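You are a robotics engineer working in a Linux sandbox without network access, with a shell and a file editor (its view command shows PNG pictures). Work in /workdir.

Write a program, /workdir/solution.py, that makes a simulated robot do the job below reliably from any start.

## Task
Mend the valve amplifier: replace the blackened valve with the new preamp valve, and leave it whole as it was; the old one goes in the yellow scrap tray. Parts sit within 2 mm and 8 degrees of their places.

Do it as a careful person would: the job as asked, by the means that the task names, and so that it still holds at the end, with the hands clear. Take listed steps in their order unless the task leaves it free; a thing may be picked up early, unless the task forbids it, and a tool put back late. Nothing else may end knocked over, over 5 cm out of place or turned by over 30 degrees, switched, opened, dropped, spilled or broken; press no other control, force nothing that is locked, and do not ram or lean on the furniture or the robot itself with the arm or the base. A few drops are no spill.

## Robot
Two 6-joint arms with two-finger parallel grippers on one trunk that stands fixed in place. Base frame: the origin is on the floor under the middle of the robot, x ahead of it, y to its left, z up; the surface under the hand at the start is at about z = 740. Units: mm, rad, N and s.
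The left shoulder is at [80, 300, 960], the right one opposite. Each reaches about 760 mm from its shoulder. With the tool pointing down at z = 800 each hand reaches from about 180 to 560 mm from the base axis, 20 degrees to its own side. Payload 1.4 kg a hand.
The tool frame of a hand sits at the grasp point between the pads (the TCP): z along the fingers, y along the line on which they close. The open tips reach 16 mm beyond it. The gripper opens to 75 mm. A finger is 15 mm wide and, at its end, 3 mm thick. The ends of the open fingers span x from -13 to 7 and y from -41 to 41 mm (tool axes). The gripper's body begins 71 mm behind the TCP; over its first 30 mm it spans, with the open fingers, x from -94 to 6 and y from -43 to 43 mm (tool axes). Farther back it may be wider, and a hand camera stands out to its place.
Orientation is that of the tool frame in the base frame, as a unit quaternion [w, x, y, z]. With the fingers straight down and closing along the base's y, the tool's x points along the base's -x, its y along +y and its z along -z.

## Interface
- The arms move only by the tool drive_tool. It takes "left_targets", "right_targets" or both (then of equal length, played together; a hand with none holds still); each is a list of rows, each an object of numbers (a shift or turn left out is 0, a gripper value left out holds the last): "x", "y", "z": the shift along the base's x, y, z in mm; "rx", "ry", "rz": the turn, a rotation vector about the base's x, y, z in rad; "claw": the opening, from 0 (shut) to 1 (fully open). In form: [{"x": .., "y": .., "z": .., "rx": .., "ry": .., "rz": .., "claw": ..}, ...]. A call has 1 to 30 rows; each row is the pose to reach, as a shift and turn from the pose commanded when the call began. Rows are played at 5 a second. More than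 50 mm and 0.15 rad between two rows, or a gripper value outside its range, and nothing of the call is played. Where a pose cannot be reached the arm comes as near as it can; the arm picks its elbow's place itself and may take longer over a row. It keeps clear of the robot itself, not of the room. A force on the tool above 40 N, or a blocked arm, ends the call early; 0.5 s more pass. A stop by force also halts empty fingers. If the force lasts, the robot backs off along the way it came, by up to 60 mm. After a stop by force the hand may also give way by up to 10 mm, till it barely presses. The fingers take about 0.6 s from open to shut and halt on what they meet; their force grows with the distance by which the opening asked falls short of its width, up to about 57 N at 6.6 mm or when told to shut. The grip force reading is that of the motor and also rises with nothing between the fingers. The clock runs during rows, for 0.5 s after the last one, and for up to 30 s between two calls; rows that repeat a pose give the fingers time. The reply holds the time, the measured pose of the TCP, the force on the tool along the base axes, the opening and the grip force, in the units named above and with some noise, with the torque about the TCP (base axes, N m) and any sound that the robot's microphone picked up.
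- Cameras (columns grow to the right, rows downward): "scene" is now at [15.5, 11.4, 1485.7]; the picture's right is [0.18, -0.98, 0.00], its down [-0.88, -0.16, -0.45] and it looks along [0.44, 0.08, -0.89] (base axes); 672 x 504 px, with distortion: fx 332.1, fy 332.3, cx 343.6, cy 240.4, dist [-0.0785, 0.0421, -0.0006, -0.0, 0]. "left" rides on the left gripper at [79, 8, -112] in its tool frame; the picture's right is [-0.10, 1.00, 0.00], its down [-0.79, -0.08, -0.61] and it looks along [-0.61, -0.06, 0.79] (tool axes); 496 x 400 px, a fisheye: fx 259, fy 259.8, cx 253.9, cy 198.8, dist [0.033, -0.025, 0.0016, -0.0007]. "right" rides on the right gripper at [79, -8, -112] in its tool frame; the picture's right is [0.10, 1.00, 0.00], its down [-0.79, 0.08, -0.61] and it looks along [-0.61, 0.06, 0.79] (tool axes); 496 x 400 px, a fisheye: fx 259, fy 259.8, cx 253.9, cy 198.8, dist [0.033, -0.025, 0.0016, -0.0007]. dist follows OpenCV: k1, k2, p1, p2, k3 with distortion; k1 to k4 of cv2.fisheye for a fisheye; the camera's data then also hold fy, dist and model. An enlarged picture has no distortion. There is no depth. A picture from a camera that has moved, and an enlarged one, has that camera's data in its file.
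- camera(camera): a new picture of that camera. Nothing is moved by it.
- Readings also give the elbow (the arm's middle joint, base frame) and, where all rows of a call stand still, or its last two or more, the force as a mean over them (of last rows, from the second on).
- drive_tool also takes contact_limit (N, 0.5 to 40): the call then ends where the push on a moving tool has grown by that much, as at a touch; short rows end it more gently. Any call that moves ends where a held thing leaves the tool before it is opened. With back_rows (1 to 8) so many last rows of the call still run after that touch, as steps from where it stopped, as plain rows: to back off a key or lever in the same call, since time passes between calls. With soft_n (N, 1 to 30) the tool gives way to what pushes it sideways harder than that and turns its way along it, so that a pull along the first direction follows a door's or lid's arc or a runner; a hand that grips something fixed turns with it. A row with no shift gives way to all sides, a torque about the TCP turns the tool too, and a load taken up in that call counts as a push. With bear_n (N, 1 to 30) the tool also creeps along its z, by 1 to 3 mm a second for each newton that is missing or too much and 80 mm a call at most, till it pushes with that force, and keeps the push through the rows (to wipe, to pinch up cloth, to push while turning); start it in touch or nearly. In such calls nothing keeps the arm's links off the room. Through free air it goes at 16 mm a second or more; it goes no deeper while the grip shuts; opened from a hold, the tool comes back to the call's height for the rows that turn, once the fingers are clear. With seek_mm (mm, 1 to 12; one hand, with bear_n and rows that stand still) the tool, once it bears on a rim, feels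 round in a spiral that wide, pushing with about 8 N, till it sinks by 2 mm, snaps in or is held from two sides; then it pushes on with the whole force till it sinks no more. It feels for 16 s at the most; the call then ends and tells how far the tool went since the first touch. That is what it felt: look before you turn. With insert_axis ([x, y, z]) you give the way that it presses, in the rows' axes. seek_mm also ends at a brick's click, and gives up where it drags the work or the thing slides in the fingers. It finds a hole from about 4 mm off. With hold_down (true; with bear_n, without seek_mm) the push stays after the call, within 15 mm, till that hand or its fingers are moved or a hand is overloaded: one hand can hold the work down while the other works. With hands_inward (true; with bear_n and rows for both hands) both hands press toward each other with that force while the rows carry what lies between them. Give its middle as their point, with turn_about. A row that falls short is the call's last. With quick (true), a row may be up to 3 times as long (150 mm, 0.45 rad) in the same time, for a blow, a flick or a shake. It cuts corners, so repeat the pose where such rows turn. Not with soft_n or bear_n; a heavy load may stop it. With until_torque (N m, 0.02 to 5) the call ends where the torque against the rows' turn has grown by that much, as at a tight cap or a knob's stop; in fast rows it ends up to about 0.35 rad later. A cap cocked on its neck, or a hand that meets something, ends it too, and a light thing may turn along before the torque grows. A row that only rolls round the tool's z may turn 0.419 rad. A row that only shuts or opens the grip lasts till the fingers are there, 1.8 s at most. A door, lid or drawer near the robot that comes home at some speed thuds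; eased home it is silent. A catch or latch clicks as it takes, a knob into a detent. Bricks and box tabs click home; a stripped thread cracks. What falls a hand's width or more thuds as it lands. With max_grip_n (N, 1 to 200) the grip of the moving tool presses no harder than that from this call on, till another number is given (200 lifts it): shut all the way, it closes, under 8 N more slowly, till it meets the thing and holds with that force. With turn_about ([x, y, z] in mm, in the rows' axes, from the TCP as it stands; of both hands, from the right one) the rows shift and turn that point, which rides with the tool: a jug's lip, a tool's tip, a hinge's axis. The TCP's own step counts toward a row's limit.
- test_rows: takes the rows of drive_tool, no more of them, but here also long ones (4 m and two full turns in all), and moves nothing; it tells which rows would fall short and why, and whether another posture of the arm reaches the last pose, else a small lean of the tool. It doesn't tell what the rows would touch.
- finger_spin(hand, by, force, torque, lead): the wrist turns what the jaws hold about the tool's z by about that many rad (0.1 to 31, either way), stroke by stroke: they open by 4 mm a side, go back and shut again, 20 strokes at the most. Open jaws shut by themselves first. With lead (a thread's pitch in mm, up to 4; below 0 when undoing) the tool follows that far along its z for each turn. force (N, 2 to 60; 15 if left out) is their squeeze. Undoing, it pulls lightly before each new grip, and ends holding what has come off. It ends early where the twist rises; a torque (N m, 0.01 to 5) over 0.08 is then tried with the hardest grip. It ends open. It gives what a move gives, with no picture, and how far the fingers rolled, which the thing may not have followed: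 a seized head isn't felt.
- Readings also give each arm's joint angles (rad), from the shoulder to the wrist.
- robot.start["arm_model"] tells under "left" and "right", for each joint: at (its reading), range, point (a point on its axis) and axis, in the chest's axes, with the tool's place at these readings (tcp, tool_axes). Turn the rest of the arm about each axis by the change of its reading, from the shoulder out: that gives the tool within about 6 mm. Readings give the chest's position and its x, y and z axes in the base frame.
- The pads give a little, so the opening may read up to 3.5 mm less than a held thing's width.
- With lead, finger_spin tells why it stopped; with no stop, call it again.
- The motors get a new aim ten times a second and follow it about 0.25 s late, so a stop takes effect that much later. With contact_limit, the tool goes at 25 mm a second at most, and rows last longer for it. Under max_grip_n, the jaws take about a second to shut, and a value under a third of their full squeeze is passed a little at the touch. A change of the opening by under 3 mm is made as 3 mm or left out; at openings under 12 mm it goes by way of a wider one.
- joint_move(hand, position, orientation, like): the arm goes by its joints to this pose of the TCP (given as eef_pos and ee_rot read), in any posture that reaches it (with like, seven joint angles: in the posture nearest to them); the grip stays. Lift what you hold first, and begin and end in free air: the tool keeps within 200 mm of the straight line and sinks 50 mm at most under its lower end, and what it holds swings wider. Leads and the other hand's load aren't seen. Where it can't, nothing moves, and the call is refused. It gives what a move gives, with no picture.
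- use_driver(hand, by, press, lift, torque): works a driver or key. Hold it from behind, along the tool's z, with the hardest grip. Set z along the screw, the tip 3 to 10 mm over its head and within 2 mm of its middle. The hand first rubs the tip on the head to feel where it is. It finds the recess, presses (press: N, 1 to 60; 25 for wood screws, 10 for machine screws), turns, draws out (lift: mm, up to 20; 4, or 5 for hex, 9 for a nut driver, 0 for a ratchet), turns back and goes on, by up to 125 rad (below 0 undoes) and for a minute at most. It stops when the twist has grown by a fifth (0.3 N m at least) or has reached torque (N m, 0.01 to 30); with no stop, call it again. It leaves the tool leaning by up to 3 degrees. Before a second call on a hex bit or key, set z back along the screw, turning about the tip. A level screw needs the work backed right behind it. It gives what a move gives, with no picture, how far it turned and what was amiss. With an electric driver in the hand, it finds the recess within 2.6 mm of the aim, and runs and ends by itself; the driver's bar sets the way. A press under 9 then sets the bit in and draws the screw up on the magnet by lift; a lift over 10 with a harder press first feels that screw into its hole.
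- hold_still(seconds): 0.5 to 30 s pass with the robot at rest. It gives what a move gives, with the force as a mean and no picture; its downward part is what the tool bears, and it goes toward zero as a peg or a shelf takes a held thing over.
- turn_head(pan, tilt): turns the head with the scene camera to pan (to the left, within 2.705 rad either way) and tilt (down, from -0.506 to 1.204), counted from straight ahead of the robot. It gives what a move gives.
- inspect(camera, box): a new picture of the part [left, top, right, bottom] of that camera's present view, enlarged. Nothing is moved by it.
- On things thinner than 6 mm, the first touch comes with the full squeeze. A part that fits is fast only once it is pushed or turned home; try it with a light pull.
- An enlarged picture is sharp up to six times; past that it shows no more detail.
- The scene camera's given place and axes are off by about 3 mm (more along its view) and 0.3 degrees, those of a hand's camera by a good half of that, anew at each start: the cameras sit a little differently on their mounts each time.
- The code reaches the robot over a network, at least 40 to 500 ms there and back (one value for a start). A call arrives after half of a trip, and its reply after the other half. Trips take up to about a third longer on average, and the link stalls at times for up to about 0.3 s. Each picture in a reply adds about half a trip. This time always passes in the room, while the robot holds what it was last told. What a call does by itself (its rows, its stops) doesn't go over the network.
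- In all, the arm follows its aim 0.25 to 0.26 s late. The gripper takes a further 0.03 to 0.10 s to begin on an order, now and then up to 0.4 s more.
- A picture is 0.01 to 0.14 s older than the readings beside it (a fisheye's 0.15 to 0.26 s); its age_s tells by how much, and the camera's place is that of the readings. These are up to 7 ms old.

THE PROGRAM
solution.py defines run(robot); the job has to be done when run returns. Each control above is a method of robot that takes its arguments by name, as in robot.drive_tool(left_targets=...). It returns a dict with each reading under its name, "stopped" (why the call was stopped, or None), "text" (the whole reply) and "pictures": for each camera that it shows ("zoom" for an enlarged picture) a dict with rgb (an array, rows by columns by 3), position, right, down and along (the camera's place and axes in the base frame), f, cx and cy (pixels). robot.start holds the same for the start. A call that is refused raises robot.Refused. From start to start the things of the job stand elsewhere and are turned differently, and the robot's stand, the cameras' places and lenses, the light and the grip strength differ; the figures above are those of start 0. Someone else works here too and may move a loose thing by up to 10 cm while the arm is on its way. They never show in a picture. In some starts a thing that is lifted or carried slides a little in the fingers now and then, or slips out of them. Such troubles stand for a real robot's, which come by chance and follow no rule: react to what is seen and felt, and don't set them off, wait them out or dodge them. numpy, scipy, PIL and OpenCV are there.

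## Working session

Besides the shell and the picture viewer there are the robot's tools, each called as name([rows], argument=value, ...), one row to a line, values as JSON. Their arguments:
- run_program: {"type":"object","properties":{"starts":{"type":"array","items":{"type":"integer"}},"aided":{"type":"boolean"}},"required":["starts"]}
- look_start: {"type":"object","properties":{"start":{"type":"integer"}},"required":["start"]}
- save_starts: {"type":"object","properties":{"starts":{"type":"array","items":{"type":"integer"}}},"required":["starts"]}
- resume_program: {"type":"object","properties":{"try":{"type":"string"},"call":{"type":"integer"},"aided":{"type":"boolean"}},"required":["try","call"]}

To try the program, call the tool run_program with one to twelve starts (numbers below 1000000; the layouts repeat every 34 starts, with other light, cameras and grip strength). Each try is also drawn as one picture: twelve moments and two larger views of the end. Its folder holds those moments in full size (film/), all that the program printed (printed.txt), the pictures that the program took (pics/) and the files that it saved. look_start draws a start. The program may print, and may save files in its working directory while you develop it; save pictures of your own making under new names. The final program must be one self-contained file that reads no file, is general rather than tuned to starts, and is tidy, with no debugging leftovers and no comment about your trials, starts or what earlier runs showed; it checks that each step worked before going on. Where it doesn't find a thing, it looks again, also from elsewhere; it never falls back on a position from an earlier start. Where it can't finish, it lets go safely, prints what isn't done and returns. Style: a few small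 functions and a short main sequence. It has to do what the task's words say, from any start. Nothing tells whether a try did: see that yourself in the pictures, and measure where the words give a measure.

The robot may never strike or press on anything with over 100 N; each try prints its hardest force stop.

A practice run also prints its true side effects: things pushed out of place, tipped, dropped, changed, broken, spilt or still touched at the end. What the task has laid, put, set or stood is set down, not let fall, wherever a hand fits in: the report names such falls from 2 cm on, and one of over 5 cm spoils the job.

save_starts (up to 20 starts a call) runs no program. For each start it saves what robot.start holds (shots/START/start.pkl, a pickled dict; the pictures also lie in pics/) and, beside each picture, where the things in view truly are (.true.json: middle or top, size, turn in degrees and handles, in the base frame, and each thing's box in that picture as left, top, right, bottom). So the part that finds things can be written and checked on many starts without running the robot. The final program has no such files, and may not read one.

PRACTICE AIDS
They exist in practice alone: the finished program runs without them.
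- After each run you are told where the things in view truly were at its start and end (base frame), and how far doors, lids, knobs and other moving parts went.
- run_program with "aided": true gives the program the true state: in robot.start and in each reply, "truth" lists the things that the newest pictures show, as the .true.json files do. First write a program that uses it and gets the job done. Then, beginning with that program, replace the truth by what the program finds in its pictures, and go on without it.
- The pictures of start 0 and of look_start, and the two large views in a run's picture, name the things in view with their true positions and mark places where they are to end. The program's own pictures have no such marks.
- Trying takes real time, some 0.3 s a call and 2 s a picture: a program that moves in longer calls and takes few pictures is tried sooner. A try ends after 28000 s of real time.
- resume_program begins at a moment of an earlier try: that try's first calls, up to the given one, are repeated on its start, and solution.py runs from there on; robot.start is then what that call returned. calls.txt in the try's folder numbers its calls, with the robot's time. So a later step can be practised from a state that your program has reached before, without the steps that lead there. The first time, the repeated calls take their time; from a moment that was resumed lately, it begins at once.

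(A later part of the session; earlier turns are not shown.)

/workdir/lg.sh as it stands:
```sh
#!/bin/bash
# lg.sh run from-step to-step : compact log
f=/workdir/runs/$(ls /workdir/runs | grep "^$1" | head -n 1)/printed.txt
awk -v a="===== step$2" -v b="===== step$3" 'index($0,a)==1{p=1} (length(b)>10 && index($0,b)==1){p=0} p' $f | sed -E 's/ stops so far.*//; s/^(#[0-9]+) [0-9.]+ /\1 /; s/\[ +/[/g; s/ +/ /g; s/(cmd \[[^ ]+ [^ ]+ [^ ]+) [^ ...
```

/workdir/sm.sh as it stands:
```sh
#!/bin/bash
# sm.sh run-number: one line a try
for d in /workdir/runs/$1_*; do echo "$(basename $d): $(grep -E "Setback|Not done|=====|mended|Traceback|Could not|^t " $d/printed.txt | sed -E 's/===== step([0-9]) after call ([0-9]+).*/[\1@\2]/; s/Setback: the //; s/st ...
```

run_program(starts=[106,107,108,109,110,111,112,113,114,115,116,117], aided=true)

```text
start 106: the program ran to its end; ended at 438 s after 280 calls; force stops 0; side effects: none; picture: runs/025_start106/film.png
truly, at the start (base frame, mm): valve cage middle [477.0, 80.0, 861.0], turned -90.0 degrees; preamp valve middle [529.0, 319.0, 784.0], turned -86.0 degrees; power valve middle [477.0, 80.0, 833.0], turned -90.0 degrees; rectifier valve middle [477.0, 10.0, 829.0], turned -90.0 degrees; shield can middle [477.0, 150.0, 835.0], turned -90.0 degrees; yellow scrap tray top [540.0, -190.0, 744.0], turned -90.0 degrees; valve stand middle [529.0, 319.0, 752.0], turned -86.0 degrees; yellow scrap tray middle [540.0, -190.0, 755.0], turned -90.0 degrees; valve amplifier middle [500.0, 80.0, 800.0], turned -90.0 degrees; leaflet middle [759.0, -25.0, 873.0], turned -76.0 degrees
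truly, at the end (base frame, mm): valve cage middle [477.0, 80.0, 861.0], turned -90.0 degrees; power valve middle [477.0, 80.0, 833.0], turned -90.0 degrees; rectifier valve middle [477.0, 10.0, 829.0], turned -90.0 degrees; shield can middle [477.0, 150.0, 835.0], turned -90.0 degrees; blackened valve middle [537.0, -189.0, 760.0], turned -77.0 degrees; yellow scrap tray top [540.0, -190.0, 744.0], turned -90.0 degrees; valve stand middle [529.0, 319.0, 752.0], turned -86.0 degrees; yellow scrap tray middle [540.0, -190.0, 755.0], turned -90.0 degrees

start 107: the program ran to its end; ended at 397 s after 292 calls; force stops 0; side effects: none; picture: runs/025_start107/film.png
truly, at the start (base frame, mm): valve cage middle [427.0, 80.0, 861.0], turned -90.0 degrees; preamp valve middle [477.0, 309.0, 784.0], turned -57.0 degrees; power valve middle [427.0, 80.0, 833.0], turned -90.0 degrees; rectifier valve middle [427.0, 10.0, 829.0], turned -90.0 degrees; shield can middle [427.0, 150.0, 835.0], turned -90.0 degrees; yellow scrap tray top [487.0, -216.0, 744.0], turned -80.0 degrees; valve stand middle [477.0, 309.0, 752.0], turned -57.0 degrees; yellow scrap tray middle [487.0, -216.0, 755.0], turned -80.0 degrees; valve amplifier middle [450.0, 80.0, 800.0], turned -90.0 degrees; leaflet middle [706.0, 43.0, 873.0], turned -79.0 degrees
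truly, at the end (base frame, mm): valve cage middle [427.0, 81.0, 861.0], turned -90.0 degrees; power valve middle [427.0, 80.0, 833.0], turned -90.0 degrees; rectifier valve middle [427.0, 10.0, 829.0], turned -90.0 degrees; shield can middle [427.0, 150.0, 835.0], turned -89.0 degrees; blackened valve middle [492.0, -209.0, 760.0], turned -79.0 degrees; yellow scrap tray top [487.0, -216.0, 744.0], turned -80.0 degrees; valve stand middle [477.0, 309.0, 752.0], turned -57.0 degrees; yellow scrap tray middle [487.0, -216.0, 755.0], turned -80.0 degrees

start 108: the program ran to its end; ended at 422 s after 285 calls; force stops 0; side effects: none; picture: runs/025_start108/film.png
truly, at the start (base frame, mm): valve cage middle [377.0, -20.0, 861.0], turned -90.0 degrees; preamp valve middle [423.0, 214.0, 784.0], turned -85.0 degrees; power valve middle [377.0, -20.0, 833.0], turned -90.0 degrees; rectifier valve middle [377.0, -90.0, 829.0], turned -90.0 degrees; shield can middle [377.0, 50.0, 835.0], turned -90.0 degrees; yellow scrap tray top [440.0, -287.0, 744.0], turned -97.0 degrees; yellow scrap tray middle [440.0, -287.0, 755.0], turned -97.0 degrees; valve stand middle [423.0, 214.0, 752.0], turned -85.0 degrees; valve amplifier middle [400.0, -20.0, 800.0], turned -90.0 degrees; leaflet middle [648.0, -113.0, 873.0], turned -98.0 degrees
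truly, at the end (base frame, mm): valve cage middle [377.0, -21.0, 861.0], turned -90.0 degrees; power valve middle [377.0, -20.0, 833.0], turned -90.0 degrees; rectifier valve middle [377.0, -90.0, 829.0], turned -90.0 degrees; shield can middle [377.0, 50.0, 835.0], turned -90.0 degrees; blackened valve middle [441.0, -280.0, 759.0], turned -76.0 degrees; yellow scrap tray top [440.0, -287.0, 744.0], turned -97.0 degrees; yellow scrap tray middle [440.0, -287.0, 755.0], turned -97.0 degrees; valve stand middle [423.0, 214.0, 752.0], turned -86.0 degrees

start 109: the program ran to its end; ended at 501 s after 310 calls; force stops 0; side effects: none; picture: runs/025_start109/film.png
truly, at the start (base frame, mm): valve cage middle [427.0, 80.0, 861.0], turned -90.0 degrees; preamp valve middle [480.0, 310.0, 784.0], turned -90.0 degrees; power valve middle [427.0, 80.0, 833.0], turned -90.0 degrees; rectifier valve middle [427.0, 10.0, 829.0], turned -90.0 degrees; shield can middle [427.0, 150.0, 835.0], turned -90.0 degrees; yellow scrap tray top [511.0, -185.0, 744.0], turned -92.0 degrees; valve stand middle [480.0, 310.0, 752.0], turned -90.0 degrees; yellow scrap tray middle [511.0, -185.0, 755.0], turned -92.0 degrees; valve amplifier middle [450.0, 80.0, 800.0], turned -90.0 degrees; leaflet middle [717.0, 93.0, 873.0], turned -96.0 degrees
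truly, at the end (base frame, mm): valve cage middle [223.0, -98.0, 776.0], turned -91.0 degrees; preamp valve middle [427.0, 150.0, 824.0], turned -90.0 degrees; power valve middle [427.0, 80.0, 833.0], turned -90.0 degrees; rectifier valve middle [427.0, 10.0, 829.0], turned -90.0 degrees; shield can middle [427.0, 150.0, 835.0], turned -90.0 degrees; blackened valve middle [521.0, -185.0, 760.0], turned -79.0 degrees; yellow scrap tray top [511.0, -185.0, 744.0], turned -92.0 degrees; valve stand middle [480.0, 310.0, 752.0], turned -90.0 degrees; yellow scrap tray middle [511.0, -185.0, 755.0], turned -92.0 degrees

start 110: the program ran to its end; ended at 455 s after 278 calls; force stops 0; side effects: none; picture: runs/025_start110/film.png
truly, at the start (base frame, mm): valve cage middle [377.0, 30.0, 861.0], turned -90.0 degrees; preamp valve middle [425.0, 276.0, 784.0], turned -96.0 degrees; power valve middle [377.0, 30.0, 833.0], turned -90.0 degrees; shield can middle [377.0, 100.0, 835.0], turned -90.0 degrees; yellow scrap tray top [442.0, -253.0, 744.0], turned -93.0 degrees; valve stand middle [425.0, 276.0, 752.0], turned -96.0 degrees; yellow scrap tray middle [442.0, -253.0, 755.0], turned -93.0 degrees; valve amplifier middle [400.0, 30.0, 800.0], turned -90.0 degrees; leaflet middle [667.0, 29.0, 873.0], turned -80.0 degrees
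truly, at the end (base frame, mm): valve cage middle [378.0, 29.0, 861.0], turned -90.0 degrees; power valve middle [377.0, 30.0, 833.0], turned -90.0 degrees; rectifier valve middle [377.0, -40.0, 829.0], turned -90.0 degrees; shield can middle [377.0, 100.0, 835.0], turned -91.0 degrees; blackened valve middle [450.0, -253.0, 760.0], turned -78.0 degrees; yellow scrap tray top [442.0, -253.0, 744.0], turned -93.0 degrees; valve stand middle [425.0, 276.0, 752.0], turned -96.0 degrees; yellow scrap tray middle [442.0, -253.0, 755.0], turned -93.0 degrees

start 111: the program ran to its end; ended at 464 s after 292 calls; force stops 0; side effects: none; picture: runs/025_start111/film.png
truly, at the start (base frame, mm): valve cage middle [427.0, -20.0, 861.0], turned -90.0 degrees; preamp valve middle [480.0, 210.0, 784.0], turned -90.0 degrees; power valve middle [427.0, -20.0, 833.0], turned -90.0 degrees; rectifier valve middle [427.0, -90.0, 829.0], turned -90.0 degrees; shield can middle [427.0, 50.0, 835.0], turned -90.0 degrees; yellow scrap tray top [484.0, -270.0, 744.0], turned -75.0 degrees; yellow scrap tray middle [484.0, -270.0, 755.0], turned -75.0 degrees; valve stand middle [480.0, 210.0, 752.0], turned -90.0 degrees; valve amplifier middle [450.0, -20.0, 800.0], turned -90.0 degrees; leaflet middle [736.0, -40.0, 873.0], turned -78.0 degrees
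truly, at the end (base frame, mm): valve cage middle [427.0, -21.0, 861.0], turned -90.0 degrees; power valve middle [427.0, -20.0, 833.0], turned -90.0 degrees; rectifier valve middle [427.0, -90.0, 829.0], turned -90.0 degrees; shield can middle [427.0, 50.0, 835.0], turned -90.0 degrees; blackened valve middle [489.0, -267.0, 760.0], turned -81.0 degrees; yellow scrap tray top [484.0, -270.0, 744.0], turned -75.0 degrees; yellow scrap tray middle [484.0, -270.0, 755.0], turned -75.0 degrees; valve stand middle [480.0, 209.0, 752.0], turned -90.0 degrees

start 112: the program ran to its end; ended at 399 s after 298 calls; force stops 0; side effects: none; picture: runs/025_start112/film.png
truly, at the start (base frame, mm): valve cage middle [427.0, 30.0, 861.0], turned -90.0 degrees; preamp valve middle [474.0, 288.0, 784.0], turned -84.0 degrees; power valve middle [427.0, 30.0, 833.0], turned -90.0 degrees; rectifier valve middle [427.0, -40.0, 829.0], turned -90.0 degrees; shield can middle [427.0, 100.0, 835.0], turned -90.0 degrees; yellow scrap tray top [484.0, -222.0, 744.0], turned -97.0 degrees; valve stand middle [474.0, 288.0, 752.0], turned -84.0 degrees; yellow scrap tray middle [484.0, -222.0, 755.0], turned -97.0 degrees; valve amplifier middle [450.0, 30.0, 800.0], turned -90.0 degrees; leaflet middle [696.0, -60.0, 873.0], turned -81.0 degrees
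truly, at the end (base frame, mm): valve cage middle [427.0, 29.0, 861.0], turned -90.0 degrees; power valve middle [427.0, 30.0, 833.0], turned -90.0 degrees; rectifier valve middle [427.0, -40.0, 829.0], turned -90.0 degrees; shield can middle [427.0, 100.0, 835.0], turned -91.0 degrees; blackened valve middle [493.0, -223.0, 760.0], turned -79.0 degrees; yellow scrap tray top [484.0, -222.0, 744.0], turned -97.0 degrees; valve stand middle [474.0, 288.0, 752.0], turned -84.0 degrees; yellow scrap tray middle [484.0, -222.0, 755.0], turned -97.0 degrees

start 113: the program ran to its end; ended at 498 s after 284 calls; force stops 0; side effects: none; picture: runs/025_start113/film.png
truly, at the start (base frame, mm): valve cage middle [477.0, 80.0, 861.0], turned -90.0 degrees; preamp valve middle [524.0, 309.0, 784.0], turned -86.0 degrees; power valve middle [477.0, 80.0, 833.0], turned -90.0 degrees; rectifier valve middle [477.0, 10.0, 829.0], turned -90.0 degrees; shield can middle [477.0, 150.0, 835.0], turned -90.0 degrees; yellow scrap tray top [570.0, -213.0, 744.0], turned -106.0 degrees; valve stand middle [524.0, 309.0, 752.0], turned -86.0 degrees; yellow scrap tray middle [570.0, -213.0, 755.0], turned -106.0 degrees; valve amplifier middle [500.0, 80.0, 800.0], turned -90.0 degrees; leaflet middle [740.0, 139.0, 873.0], turned -98.0 degrees
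truly, at the end (base frame, mm): valve cage middle [477.0, 79.0, 861.0], turned -90.0 degrees; power valve middle [477.0, 80.0, 833.0], turned -90.0 degrees; rectifier valve middle [477.0, 10.0, 829.0], turned -90.0 degrees; shield can middle [477.0, 150.0, 835.0], turned -90.0 degrees; blackened valve middle [573.0, -205.0, 759.0], turned -78.0 degrees; yellow scrap tray top [570.0, -213.0, 744.0], turned -106.0 degrees; valve stand middle [524.0, 309.0, 752.0], turned -86.0 degrees; yellow scrap tray middle [570.0, -213.0, 755.0], turned -106.0 degrees

start 114: the program ran to its end; ended at 363 s after 263 calls; force stops 0; side effects: none; picture: runs/025_start114/film.png
truly, at the start (base frame, mm): valve cage middle [377.0, 30.0, 861.0], turned -90.0 degrees; preamp valve middle [423.0, 269.0, 784.0], turned -87.0 degrees; rectifier valve middle [377.0, -40.0, 829.0], turned -90.0 degrees; shield can middle [377.0, 100.0, 835.0], turned -90.0 degrees; yellow scrap tray top [444.0, -244.0, 744.0], turned -80.0 degrees; valve stand middle [423.0, 269.0, 752.0], turned -87.0 degrees; yellow scrap tray middle [444.0, -244.0, 755.0], turned -80.0 degrees; valve amplifier middle [400.0, 30.0, 800.0], turned -90.0 degrees; leaflet middle [642.0, 49.0, 873.0], turned -86.0 degrees
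truly, at the end (base frame, mm): valve cage middle [377.0, 29.0, 861.0], turned -90.0 degrees; power valve middle [377.0, 30.0, 833.0], turned -90.0 degrees; rectifier valve middle [377.0, -40.0, 829.0], turned -90.0 degrees; shield can middle [377.0, 100.0, 835.0], turned -89.0 degrees; blackened valve middle [451.0, -229.0, 760.0], turned -74.0 degrees; yellow scrap tray top [444.0, -244.0, 744.0], turned -80.0 degrees; valve stand middle [423.0, 269.0, 752.0], turned -87.0 degrees; yellow scrap tray middle [444.0, -244.0, 755.0], turned -80.0 degrees

start 115: the program ran to its end; ended at 376 s after 274 calls; force stops 0; side effects: none; picture: runs/025_start115/film.png
truly, at the start (base frame, mm): valve cage middle [377.0, 80.0, 861.0], turned -90.0 degrees; preamp valve middle [430.0, 310.0, 784.0], turned -90.0 degrees; rectifier valve middle [377.0, 10.0, 829.0], turned -90.0 degrees; shield can middle [377.0, 150.0, 835.0], turned -90.0 degrees; yellow scrap tray top [435.0, -201.0, 744.0], turned -89.0 degrees; valve stand middle [430.0, 310.0, 752.0], turned -90.0 degrees; yellow scrap tray middle [435.0, -201.0, 755.0], turned -89.0 degrees; valve amplifier middle [400.0, 80.0, 800.0], turned -90.0 degrees; leaflet middle [644.0, -23.0, 873.0], turned -80.0 degrees
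truly, at the end (base frame, mm): valve cage middle [377.0, 80.0, 861.0], turned -90.0 degrees; power valve middle [377.0, 80.0, 833.0], turned -90.0 degrees; rectifier valve middle [377.0, 10.0, 829.0], turned -90.0 degrees; shield can middle [377.0, 150.0, 835.0], turned -90.0 degrees; blackened valve middle [444.0, -202.0, 760.0], turned -81.0 degrees; yellow scrap tray top [435.0, -201.0, 744.0], turned -89.0 degrees; valve stand middle [430.0, 310.0, 752.0], turned -90.0 degrees; yellow scrap tray middle [435.0, -201.0, 755.0], turned -89.0 degrees; valve amplifier middle [400.0, 80.0, 800.0], turned -90.0 degrees

start 116: the program ran to its end; ended at 521 s after 318 calls; force stops 0; side effects: none; picture: runs/025_start116/film.png
truly, at the start (base frame, mm): valve cage middle [427.0, 30.0, 861.0], turned -90.0 degrees; preamp valve middle [477.0, 279.0, 784.0], turned -87.0 degrees; power valve middle [427.0, 30.0, 833.0], turned -90.0 degrees; rectifier valve middle [427.0, -40.0, 829.0], turned -90.0 degrees; shield can middle [427.0, 100.0, 835.0], turned -90.0 degrees; yellow scrap tray top [488.0, -266.0, 744.0], turned -91.0 degrees; valve stand middle [477.0, 279.0, 752.0], turned -87.0 degrees; yellow scrap tray middle [488.0, -266.0, 755.0], turned -91.0 degrees; valve amplifier middle [450.0, 30.0, 800.0], turned -90.0 degrees; leaflet middle [740.0, 5.0, 873.0], turned -74.0 degrees
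truly, at the end (base frame, mm): valve cage middle [223.0, -153.0, 776.0], turned -88.0 degrees; preamp valve middle [427.0, 100.0, 824.0], turned -90.0 degrees; power valve middle [427.0, 30.0, 833.0], turned -90.0 degrees; rectifier valve middle [427.0, -40.0, 829.0], turned -90.0 degrees; shield can middle [427.0, 100.0, 835.0], turned -90.0 degrees; blackened valve middle [489.0, -264.0, 760.0], turned -80.0 degrees; yellow scrap tray top [488.0, -266.0, 744.0], turned -91.0 degrees; valve stand middle [478.0, 280.0, 752.0], turned -87.0 degrees; yellow scrap tray middle [488.0, -266.0, 755.0], turned -91.0 degrees

start 117: the program ran to its end; ended at 507 s after 282 calls; force stops 0; side effects: none; picture: runs/025_start117/film.png
truly, at the start (base frame, mm): valve cage middle [377.0, 130.0, 861.0], turned -90.0 degrees; preamp valve middle [423.0, 379.0, 784.0], turned -102.0 degrees; power valve middle [377.0, 130.0, 833.0], turned -90.0 degrees; rectifier valve middle [377.0, 60.0, 829.0], turned -90.0 degrees; shield can middle [377.0, 200.0, 835.0], turned -90.0 degrees; yellow scrap tray top [467.0, -150.0, 744.0], turned -115.0 degrees; valve stand middle [423.0, 379.0, 752.0], turned -102.0 degrees; valve amplifier middle [400.0, 130.0, 800.0], turned -90.0 degrees; yellow scrap tray middle [467.0, -150.0, 755.0], turned -115.0 degrees; leaflet middle [674.0, 203.0, 873.0], turned -84.0 degrees
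truly, at the end (base frame, mm): valve cage middle [377.0, 129.0, 861.0], turned -90.0 degrees; power valve middle [377.0, 130.0, 833.0], turned -90.0 degrees; rectifier valve middle [377.0, 60.0, 829.0], turned -90.0 degrees; shield can middle [377.0, 200.0, 835.0], turned -90.0 degrees; blackened valve middle [477.0, -159.0, 759.0], turned -81.0 degrees; yellow scrap tray top [467.0, -150.0, 744.0], turned -115.0 degrees; valve stand middle [423.0, 379.0, 752.0], turned -102.0 degrees; valve amplifier middle [400.0, 130.0, 800.0], turned -90.0 degrees; yellow scrap tray middle [467.0, -150.0, 755.0], turned -115.0 degrees
```

```bash
cd /workdir && ./sm.sh 025 | cut -c1-420; for s in 109 116; do ./lg.sh 025_start$s 5 | grep -vE "best<see_load|anchor" | cut -c1-215 | sed -n '1,34p'; done
```

```text
025_start106: [0@0] [1@44] [2@86] [3@126] [4@172] [5@232] The amplifier is mended. t None cpu 42 
025_start107: [0@0] [1@49] [2@92] [3@133] [4@182] [5@244] The amplifier is mended. t None cpu 38 
025_start108: [0@0] [1@46] [2@87] [3@125] [4@181] [5@236] The amplifier is mended. t None cpu 44 
025_start109: [0@0] [1@50] [2@90] [3@130] [4@180] [5@238] cage slipped out of the left hand. cage is not to be seen where it was looked for. cage is not to be seen where it was looked for. cage is not to be seen where it was looked for. cage is not to be seen where it was looked for. cage is not to be seen where it was looked for. Not done: put the cage back on. t 501.0 cpu 97 
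025_start110: [0@0] [1@47] [2@89] [3@124] [4@169] [5@230] The amplifier is mended. t None cpu 37 
025_start111: [0@0] [1@47] [2@89] [3@130] [4@178] [5@242] The amplifier is mended. t None cpu 38 
025_start112: [0@0] [1@48] [2@93] [3@131] [4@182] [5@244] The amplifier is mended. t None cpu 37 
025_start113: [0@0] [1@46] [2@86] [3@126] [4@173] [5@231] The amplifier is mended. t None cpu 38 
025_start114: [0@0] [1@45] [2@83] [3@118] [4@162] [5@217] The amplifier is mended. t None cpu 36 
025_start115: [0@0] [1@48] [2@89] [3@130] [4@174] [5@231] The amplifier is mended. t None cpu 41 
025_start116: [0@0] [1@46] [2@88] [3@127] [4@176] shield can is not to be seen where it was looked for. [5@243] cage slipped out of the left hand. cage is not to be seen where it was looked for. cage is not to be seen where it was looked for. cage is not to be seen where it was looked for. cage is not to be seen where it was looked for. cage is not to be seen where it was looked for. Not done: put the cage back on. t
025_start117: [0@0] [1@51] [2@90] [3@129] [4@176] [5@234] The amplifier is mended. t None cpu 37 
===== step5 after call 238 cpu 30
--- survey step5 after call 238
 fit79 survey<survey [427.8 76.4 802.9 0. 0. 0.1] d [0. 0. -0. 0. 0. 0.] share 0.81 n 418
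 fit80 best<look_for<locate [298.2 -99.2 741.6 -0.4 -0.1 -0.1] d [11.4 2.4 0.7 -0.4 -0.2 -10.2] share 0.69 n 226
#243 l move<travel<fetch [298.2 -98. 950.2] cmd [28.2 -522. -52.2] short [-0.3 -0.4 -0.2] F [-2.8 2.9 -1.3] w 61.0 0.1
#244 l move<travel<fetch [297.5 -97.9 916.7] cmd [-0.3 -0.4 -34.5] short [0.4 -0.5 -1.] F [0. 0.4 2.4] w 61.0 0.1
 fit84 see<fetch [296.6 -95.6 740.8 0.4 1.9 -0.4] d [-1.6 3.6 -0.8 0.8 2.1 -0.3] share 0.81 n 157
#246 l move<settle<fetch [302.8 -99.3 914.9] cmd [3. 1.6 -1.9] short [-2.3 3. -0.1] F [-3.5 3.4 0. ] w 61.0 0.1
#247 l move<settle<fetch [300.7 -96.9 914.4] cmd [-2.3 3. -0.1] short [-0.2 0.6 0.4] F [-1.7 1.2 -0.3] w 61.0 0.0
#248 l move<settle<fetch [297.5 -93.6 879.3] cmd [-0.2 0.6 -34.6] short [3. -2.7 0.5] F [0.4 -0.1 1.8] w 61.0 0.1
 fit88 see<fetch [300. -94.5 740.4 0.4 -0.1 -0.1] d [3.4 1. -0.4 -0. -2.1 0.3] share 0.94 n 194
#250 l move<settle<fetch [298.8 -96.2 855.4] cmd [2.3 -1.6 -24.8] short [1. 1. -0.9] F [0.7 -0.4 1.7] w 61.0 0.1
#251 l move<settle<fetch [299.8 -95.7 854.2] cmd [1. 1. -0.9] short [-0. 0.5 0.3] F [0.3 0.8 1.5] w 61.0 0.1
#252 l set_opening<fetch [299.5 -95.7 853.9] cmd [0. 0. 0.] short [0.3 0. 0.3] F [0.9 -0.6 3.6] w 13.7 57.8
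#253 l move<fetch [299.5 -94.6 856.3] cmd [0. 0. 8.] short [0. -1.1 5.6] F [-0.8 -0.4 -5.4] w 13.7 58.0
#254 l move<fetch [297.6 -90.7 865.6] cmd [0. -1.1 13.6] short [1.9 -5. 4.3] F [-0.2 -0.7 -7.1] w 13.7 57.3
#255 l move<fetch [301.7 -94.7 882.4] cmd [1.9 -5. 18.3] short [-2.2 -1. 1.5] F [0.9 -2. -7.1] w 13.7 57.7
#256 l move<rise<carry<put_in_place [306.3 -102.8 993.3] cmd [0. 0. 136.5] short [-4.6 8.1 25.6] F [-0.4 -0.1 -2. ] w 0.0 40.2 heard: thud stopped in row 10 (left hand): the held thing left the tool; the commanded i
Setback: the cage slipped out of the left hand.
--- survey step5 after call 256
#257 l move<travel<park<survey<survey [271.5 420. 1000.3] cmd [-36.3 522.8 6.7] short [-1.5 0. -0.3] F [1.5 1.3 -0.6] w 0.0 40.4
 truth cage [223, -98, 776] -1 90
 fit89 best<find<find<survey<survey [428.7 77.8 803.9 0. 0. -0.1] d [-1.3 -22.2 1.9 0. 0. 17.9] share 0.82 n 379
 fit90 survey<survey [428.5 76.5 803.6 0. 0. 0.1] d [-0.2 -1.3 -0.3 0. 0. 0.1] share 0.82 n 427
 fit91 best<look_for<locate [227.6 -101.7 718. 1.1 0.4 -0.2] d [-5.4 -2.9 -23.6 1.1 0.5 -10.3] share 0.42 n 134
 fit92 best<look_for<locate [228.3 -102.3 720.5 -0.6 -0.3 -0.6] d [-10.8 -3.4 -21.2 -0.6 -0.3 -0.7] share 0.43 n 135
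 fit93 best<locate [228.3 -102.3 720.5 -0.6 -0.3 -0.6] d [-10.8 -3.4 -21.2 -0.6 -0.3 -0.7] share 0.43 n 135
#263 l move<travel<fetch [226.5 -98.5 948.9] cmd [-43.7 -521.1 -50.3] short [1.3 -2.6 1.1] F [-1.4 3.4 -0.3] w 60.3 0.1
#264 l move<travel<fetch [227.5 -101.7 902.4] cmd [1.3 -2.6 -47.4] short [0.3 0.6 -0.9] F [-0.8 0.4 2.6] w 60.3 0.1
 fit97 see<fetch [245.6 -73.6 737.7 4.6 -1.8 1.3] d [17.4 28.7 17.2 5.2 -1.5 1.9] share 0.33 n 86
Setback: the cage is not to be seen where it was looked for.
--- survey step5 after call 265
#266 l move<rise<travel<park<survey [228.8 -104.9 948.8] cmd [0. 0. 47.6] short [-1.3 3.2 1.2] F [0. 1.1 -1.9] w 60.3 0.1
#267 l move<travel<park<survey<survey [268.2 418.8 1000.2] cmd [41.2 524.9 51.2] short [1.8 1.2 -0.2] F [-1.8 -2.3 -2.5] w 60.3 0.0
===== step5 after call 243 cpu 38
--- survey step5 after call 243
 fit83 survey<survey [432.7 23.8 799.9 0. 0. 0.1] d [-0.9 -1.3 -0.8 0. 0. 0.1] share 0.82 n 418
 fit84 best<look_for<locate [302.3 -149.4 737.7 0.1 0.1 0.6] d [-8.3 -2.3 -0.2 0.1 0. 10.4] share 0.77 n 236
#248 l move<travel<fetch [305.1 -150.3 951. ] cmd [33.1 -572.1 -51.6] short [-2.7 0.6 -1.] F [-3.4 3.9 -1.1] w 61.2 0.1
#249 l move<travel<fetch [299.5 -148.3 911.9] cmd [-2.7 0.6 -39.4] short [2.9 -1.4 -0.3] F [0.5 0.1 1.2] w 61.2 0.1
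 fit88 see<fetch [312.5 -155.8 741. -1.9 -2.8 0.9] d [10.2 -6.4 3.3 -2. -2.9 0.4] share 0.83 n 164
#251 l move<settle<fetch [304.3 -152.6 911.1] cmd [7.3 -3.8 2.9] short [2.5 0.5 3.7] F [3.8 -4.1 0.2] w 61.2 0.0
#252 l move<settle<fetch [307. -152.7 912.8] cmd [2.5 0.5 3.7] short [-0.2 0.6 2.] F [1. -0.8 -1.3] w 61.2 0.2
#253 l move<settle<fetch [306.7 -152.5 884.8] cmd [-0.2 0.6 -33.] short [0.1 0.4 -5.] F [0.6 0.8 2. ] w 61.2 0.0
#254 l move<settle<fetch [307.4 -152.5 879.7] cmd [0.1 0.4 -5.] short [-0.6 0.4 0.1] F [-2.5 4.2 -0.5] w 61.2 0.1
 fit92 see<fetch [310.1 -154.9 739.9 -1.8 -2. 1.3] d [-2.4 0.9 -1.1 0.1 0.9 0.3] share 0.82 n 171
#256 l move<settle<fetch [307.7 -149.4 853.7] cmd [-1.2 1.1 -25.9] short [-1.5 -2. 0.1] F [-0.3 -0.5 2.1] w 61.2 0.0
#257 l move<settle<fetch [306.2 -150.6 852.4] cmd [-1.5 -2. 0.1] short [-0. -0.8 1.4] F [-1.1 2.2 1.5] w 61.2 0.1
#258 l move<settle<fetch [305.8 -151.3 853.2] cmd [-0. -0.8 1.4] short [0.4 -0.1 0.6] F [0.3 1.5 0. ] w 61.2 0.1
#259 l set_opening<fetch [304.6 -151.6 853.3] cmd [0. 0. 0.] short [1.2 0.3 -0.1] F [0.3 0.7 1. ] w 13.7 57.9
#260 l move<fetch [303.9 -151.7 855.9] cmd [0. 0. 8.] short [0.7 0.1 5.4] F [-1.3 0.5 -4.9] w 13.7 57.5
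#261 l move<fetch [303.2 -147.6 865.2] cmd [0.7 0.1 13.4] short [1.4 -4. 4.1] F [-1. -0.1 -6.5] w 13.7 58.3
#262 l move<fetch [304.5 -150.6 883.4] cmd [1.4 -4. 18.1] short [0.1 -1. -0.1] F [2.9 -4.9 -5.8] w 13.7 57.9
#263 l move<rise<carry<put_in_place [309.8 -157.6 958. ] cmd [0. 0. 138.3] short [-5.3 7. 63.7] F [0.3 0.6 -2.2] w 0.0 44.2 stopped in row 6 (left hand): the held thing left the tool; the commanded is now the measur
Setback: the cage slipped out of the left hand.
--- survey step5 after call 263
#264 l move<travel<park<survey<survey [268. 420.8 1000.3] cmd [-39.8 577.6 42.] short [2. -0.8 -0.3] F [-1.9 -1.2 -1.8] w 0.0 44.5
 truth cage [223, -153, 776] 2 90
 fit93 best<find<find<survey<survey [432.9 26.3 802.1 0. 0. -0. ] d [-2.1 -23.7 0.1 0. 0. 18. ] share 0.82 n 409
 fit94 survey<survey [433.6 25.1 800.7 0. 0. 0.1] d [0.7 -1.2 -1.5 0. 0. 0.1] share 0.84 n 429
 fit95 best<look_for<locate [234.9 -159.4 726.9 -5.5 -2.7 0.6] d [-9.8 -3.3 -11.8 -5.5 -2.7 0.5] share 0.42 n 132
 fit96 best<look_for<locate [235.1 -159.6 727.2 -5.6 -2.9 0.6] d [-8.9 -10.4 -11.4 -5.6 -2.9 0.5] share 0.41 n 139
 fit97 best<locate [235.1 -159.6 727.2 -5.6 -2.9 0.6] d [-8.9 -10.4 -11.4 -5.6 -2.9 0.5] share 0.41 n 139
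#270 l move<travel<fetch [232.8 -145.9 948.4] cmd [-38.7 -569.4 -50.3] short [-3.5 -2.7 1.6] F [-2.6 3.3 0.2] w 60.1 0.1
#271 l move<travel<fetch [228.3 -149.6 908.7] cmd [-3.5 -2.7 -40.9] short [1. 1. -1.2] F [-0.2 -0.2 1.6] w 60.1 0.0
 fit101 see<fetch [258.4 -134.5 735.9 -2.1 -5.1 2.8] d [23.3 25.1 8.7 3.5 -2. 2.4] share 0.50 n 101
Setback: the cage is not to be seen where it was looked for.
--- survey step5 after call 272
```

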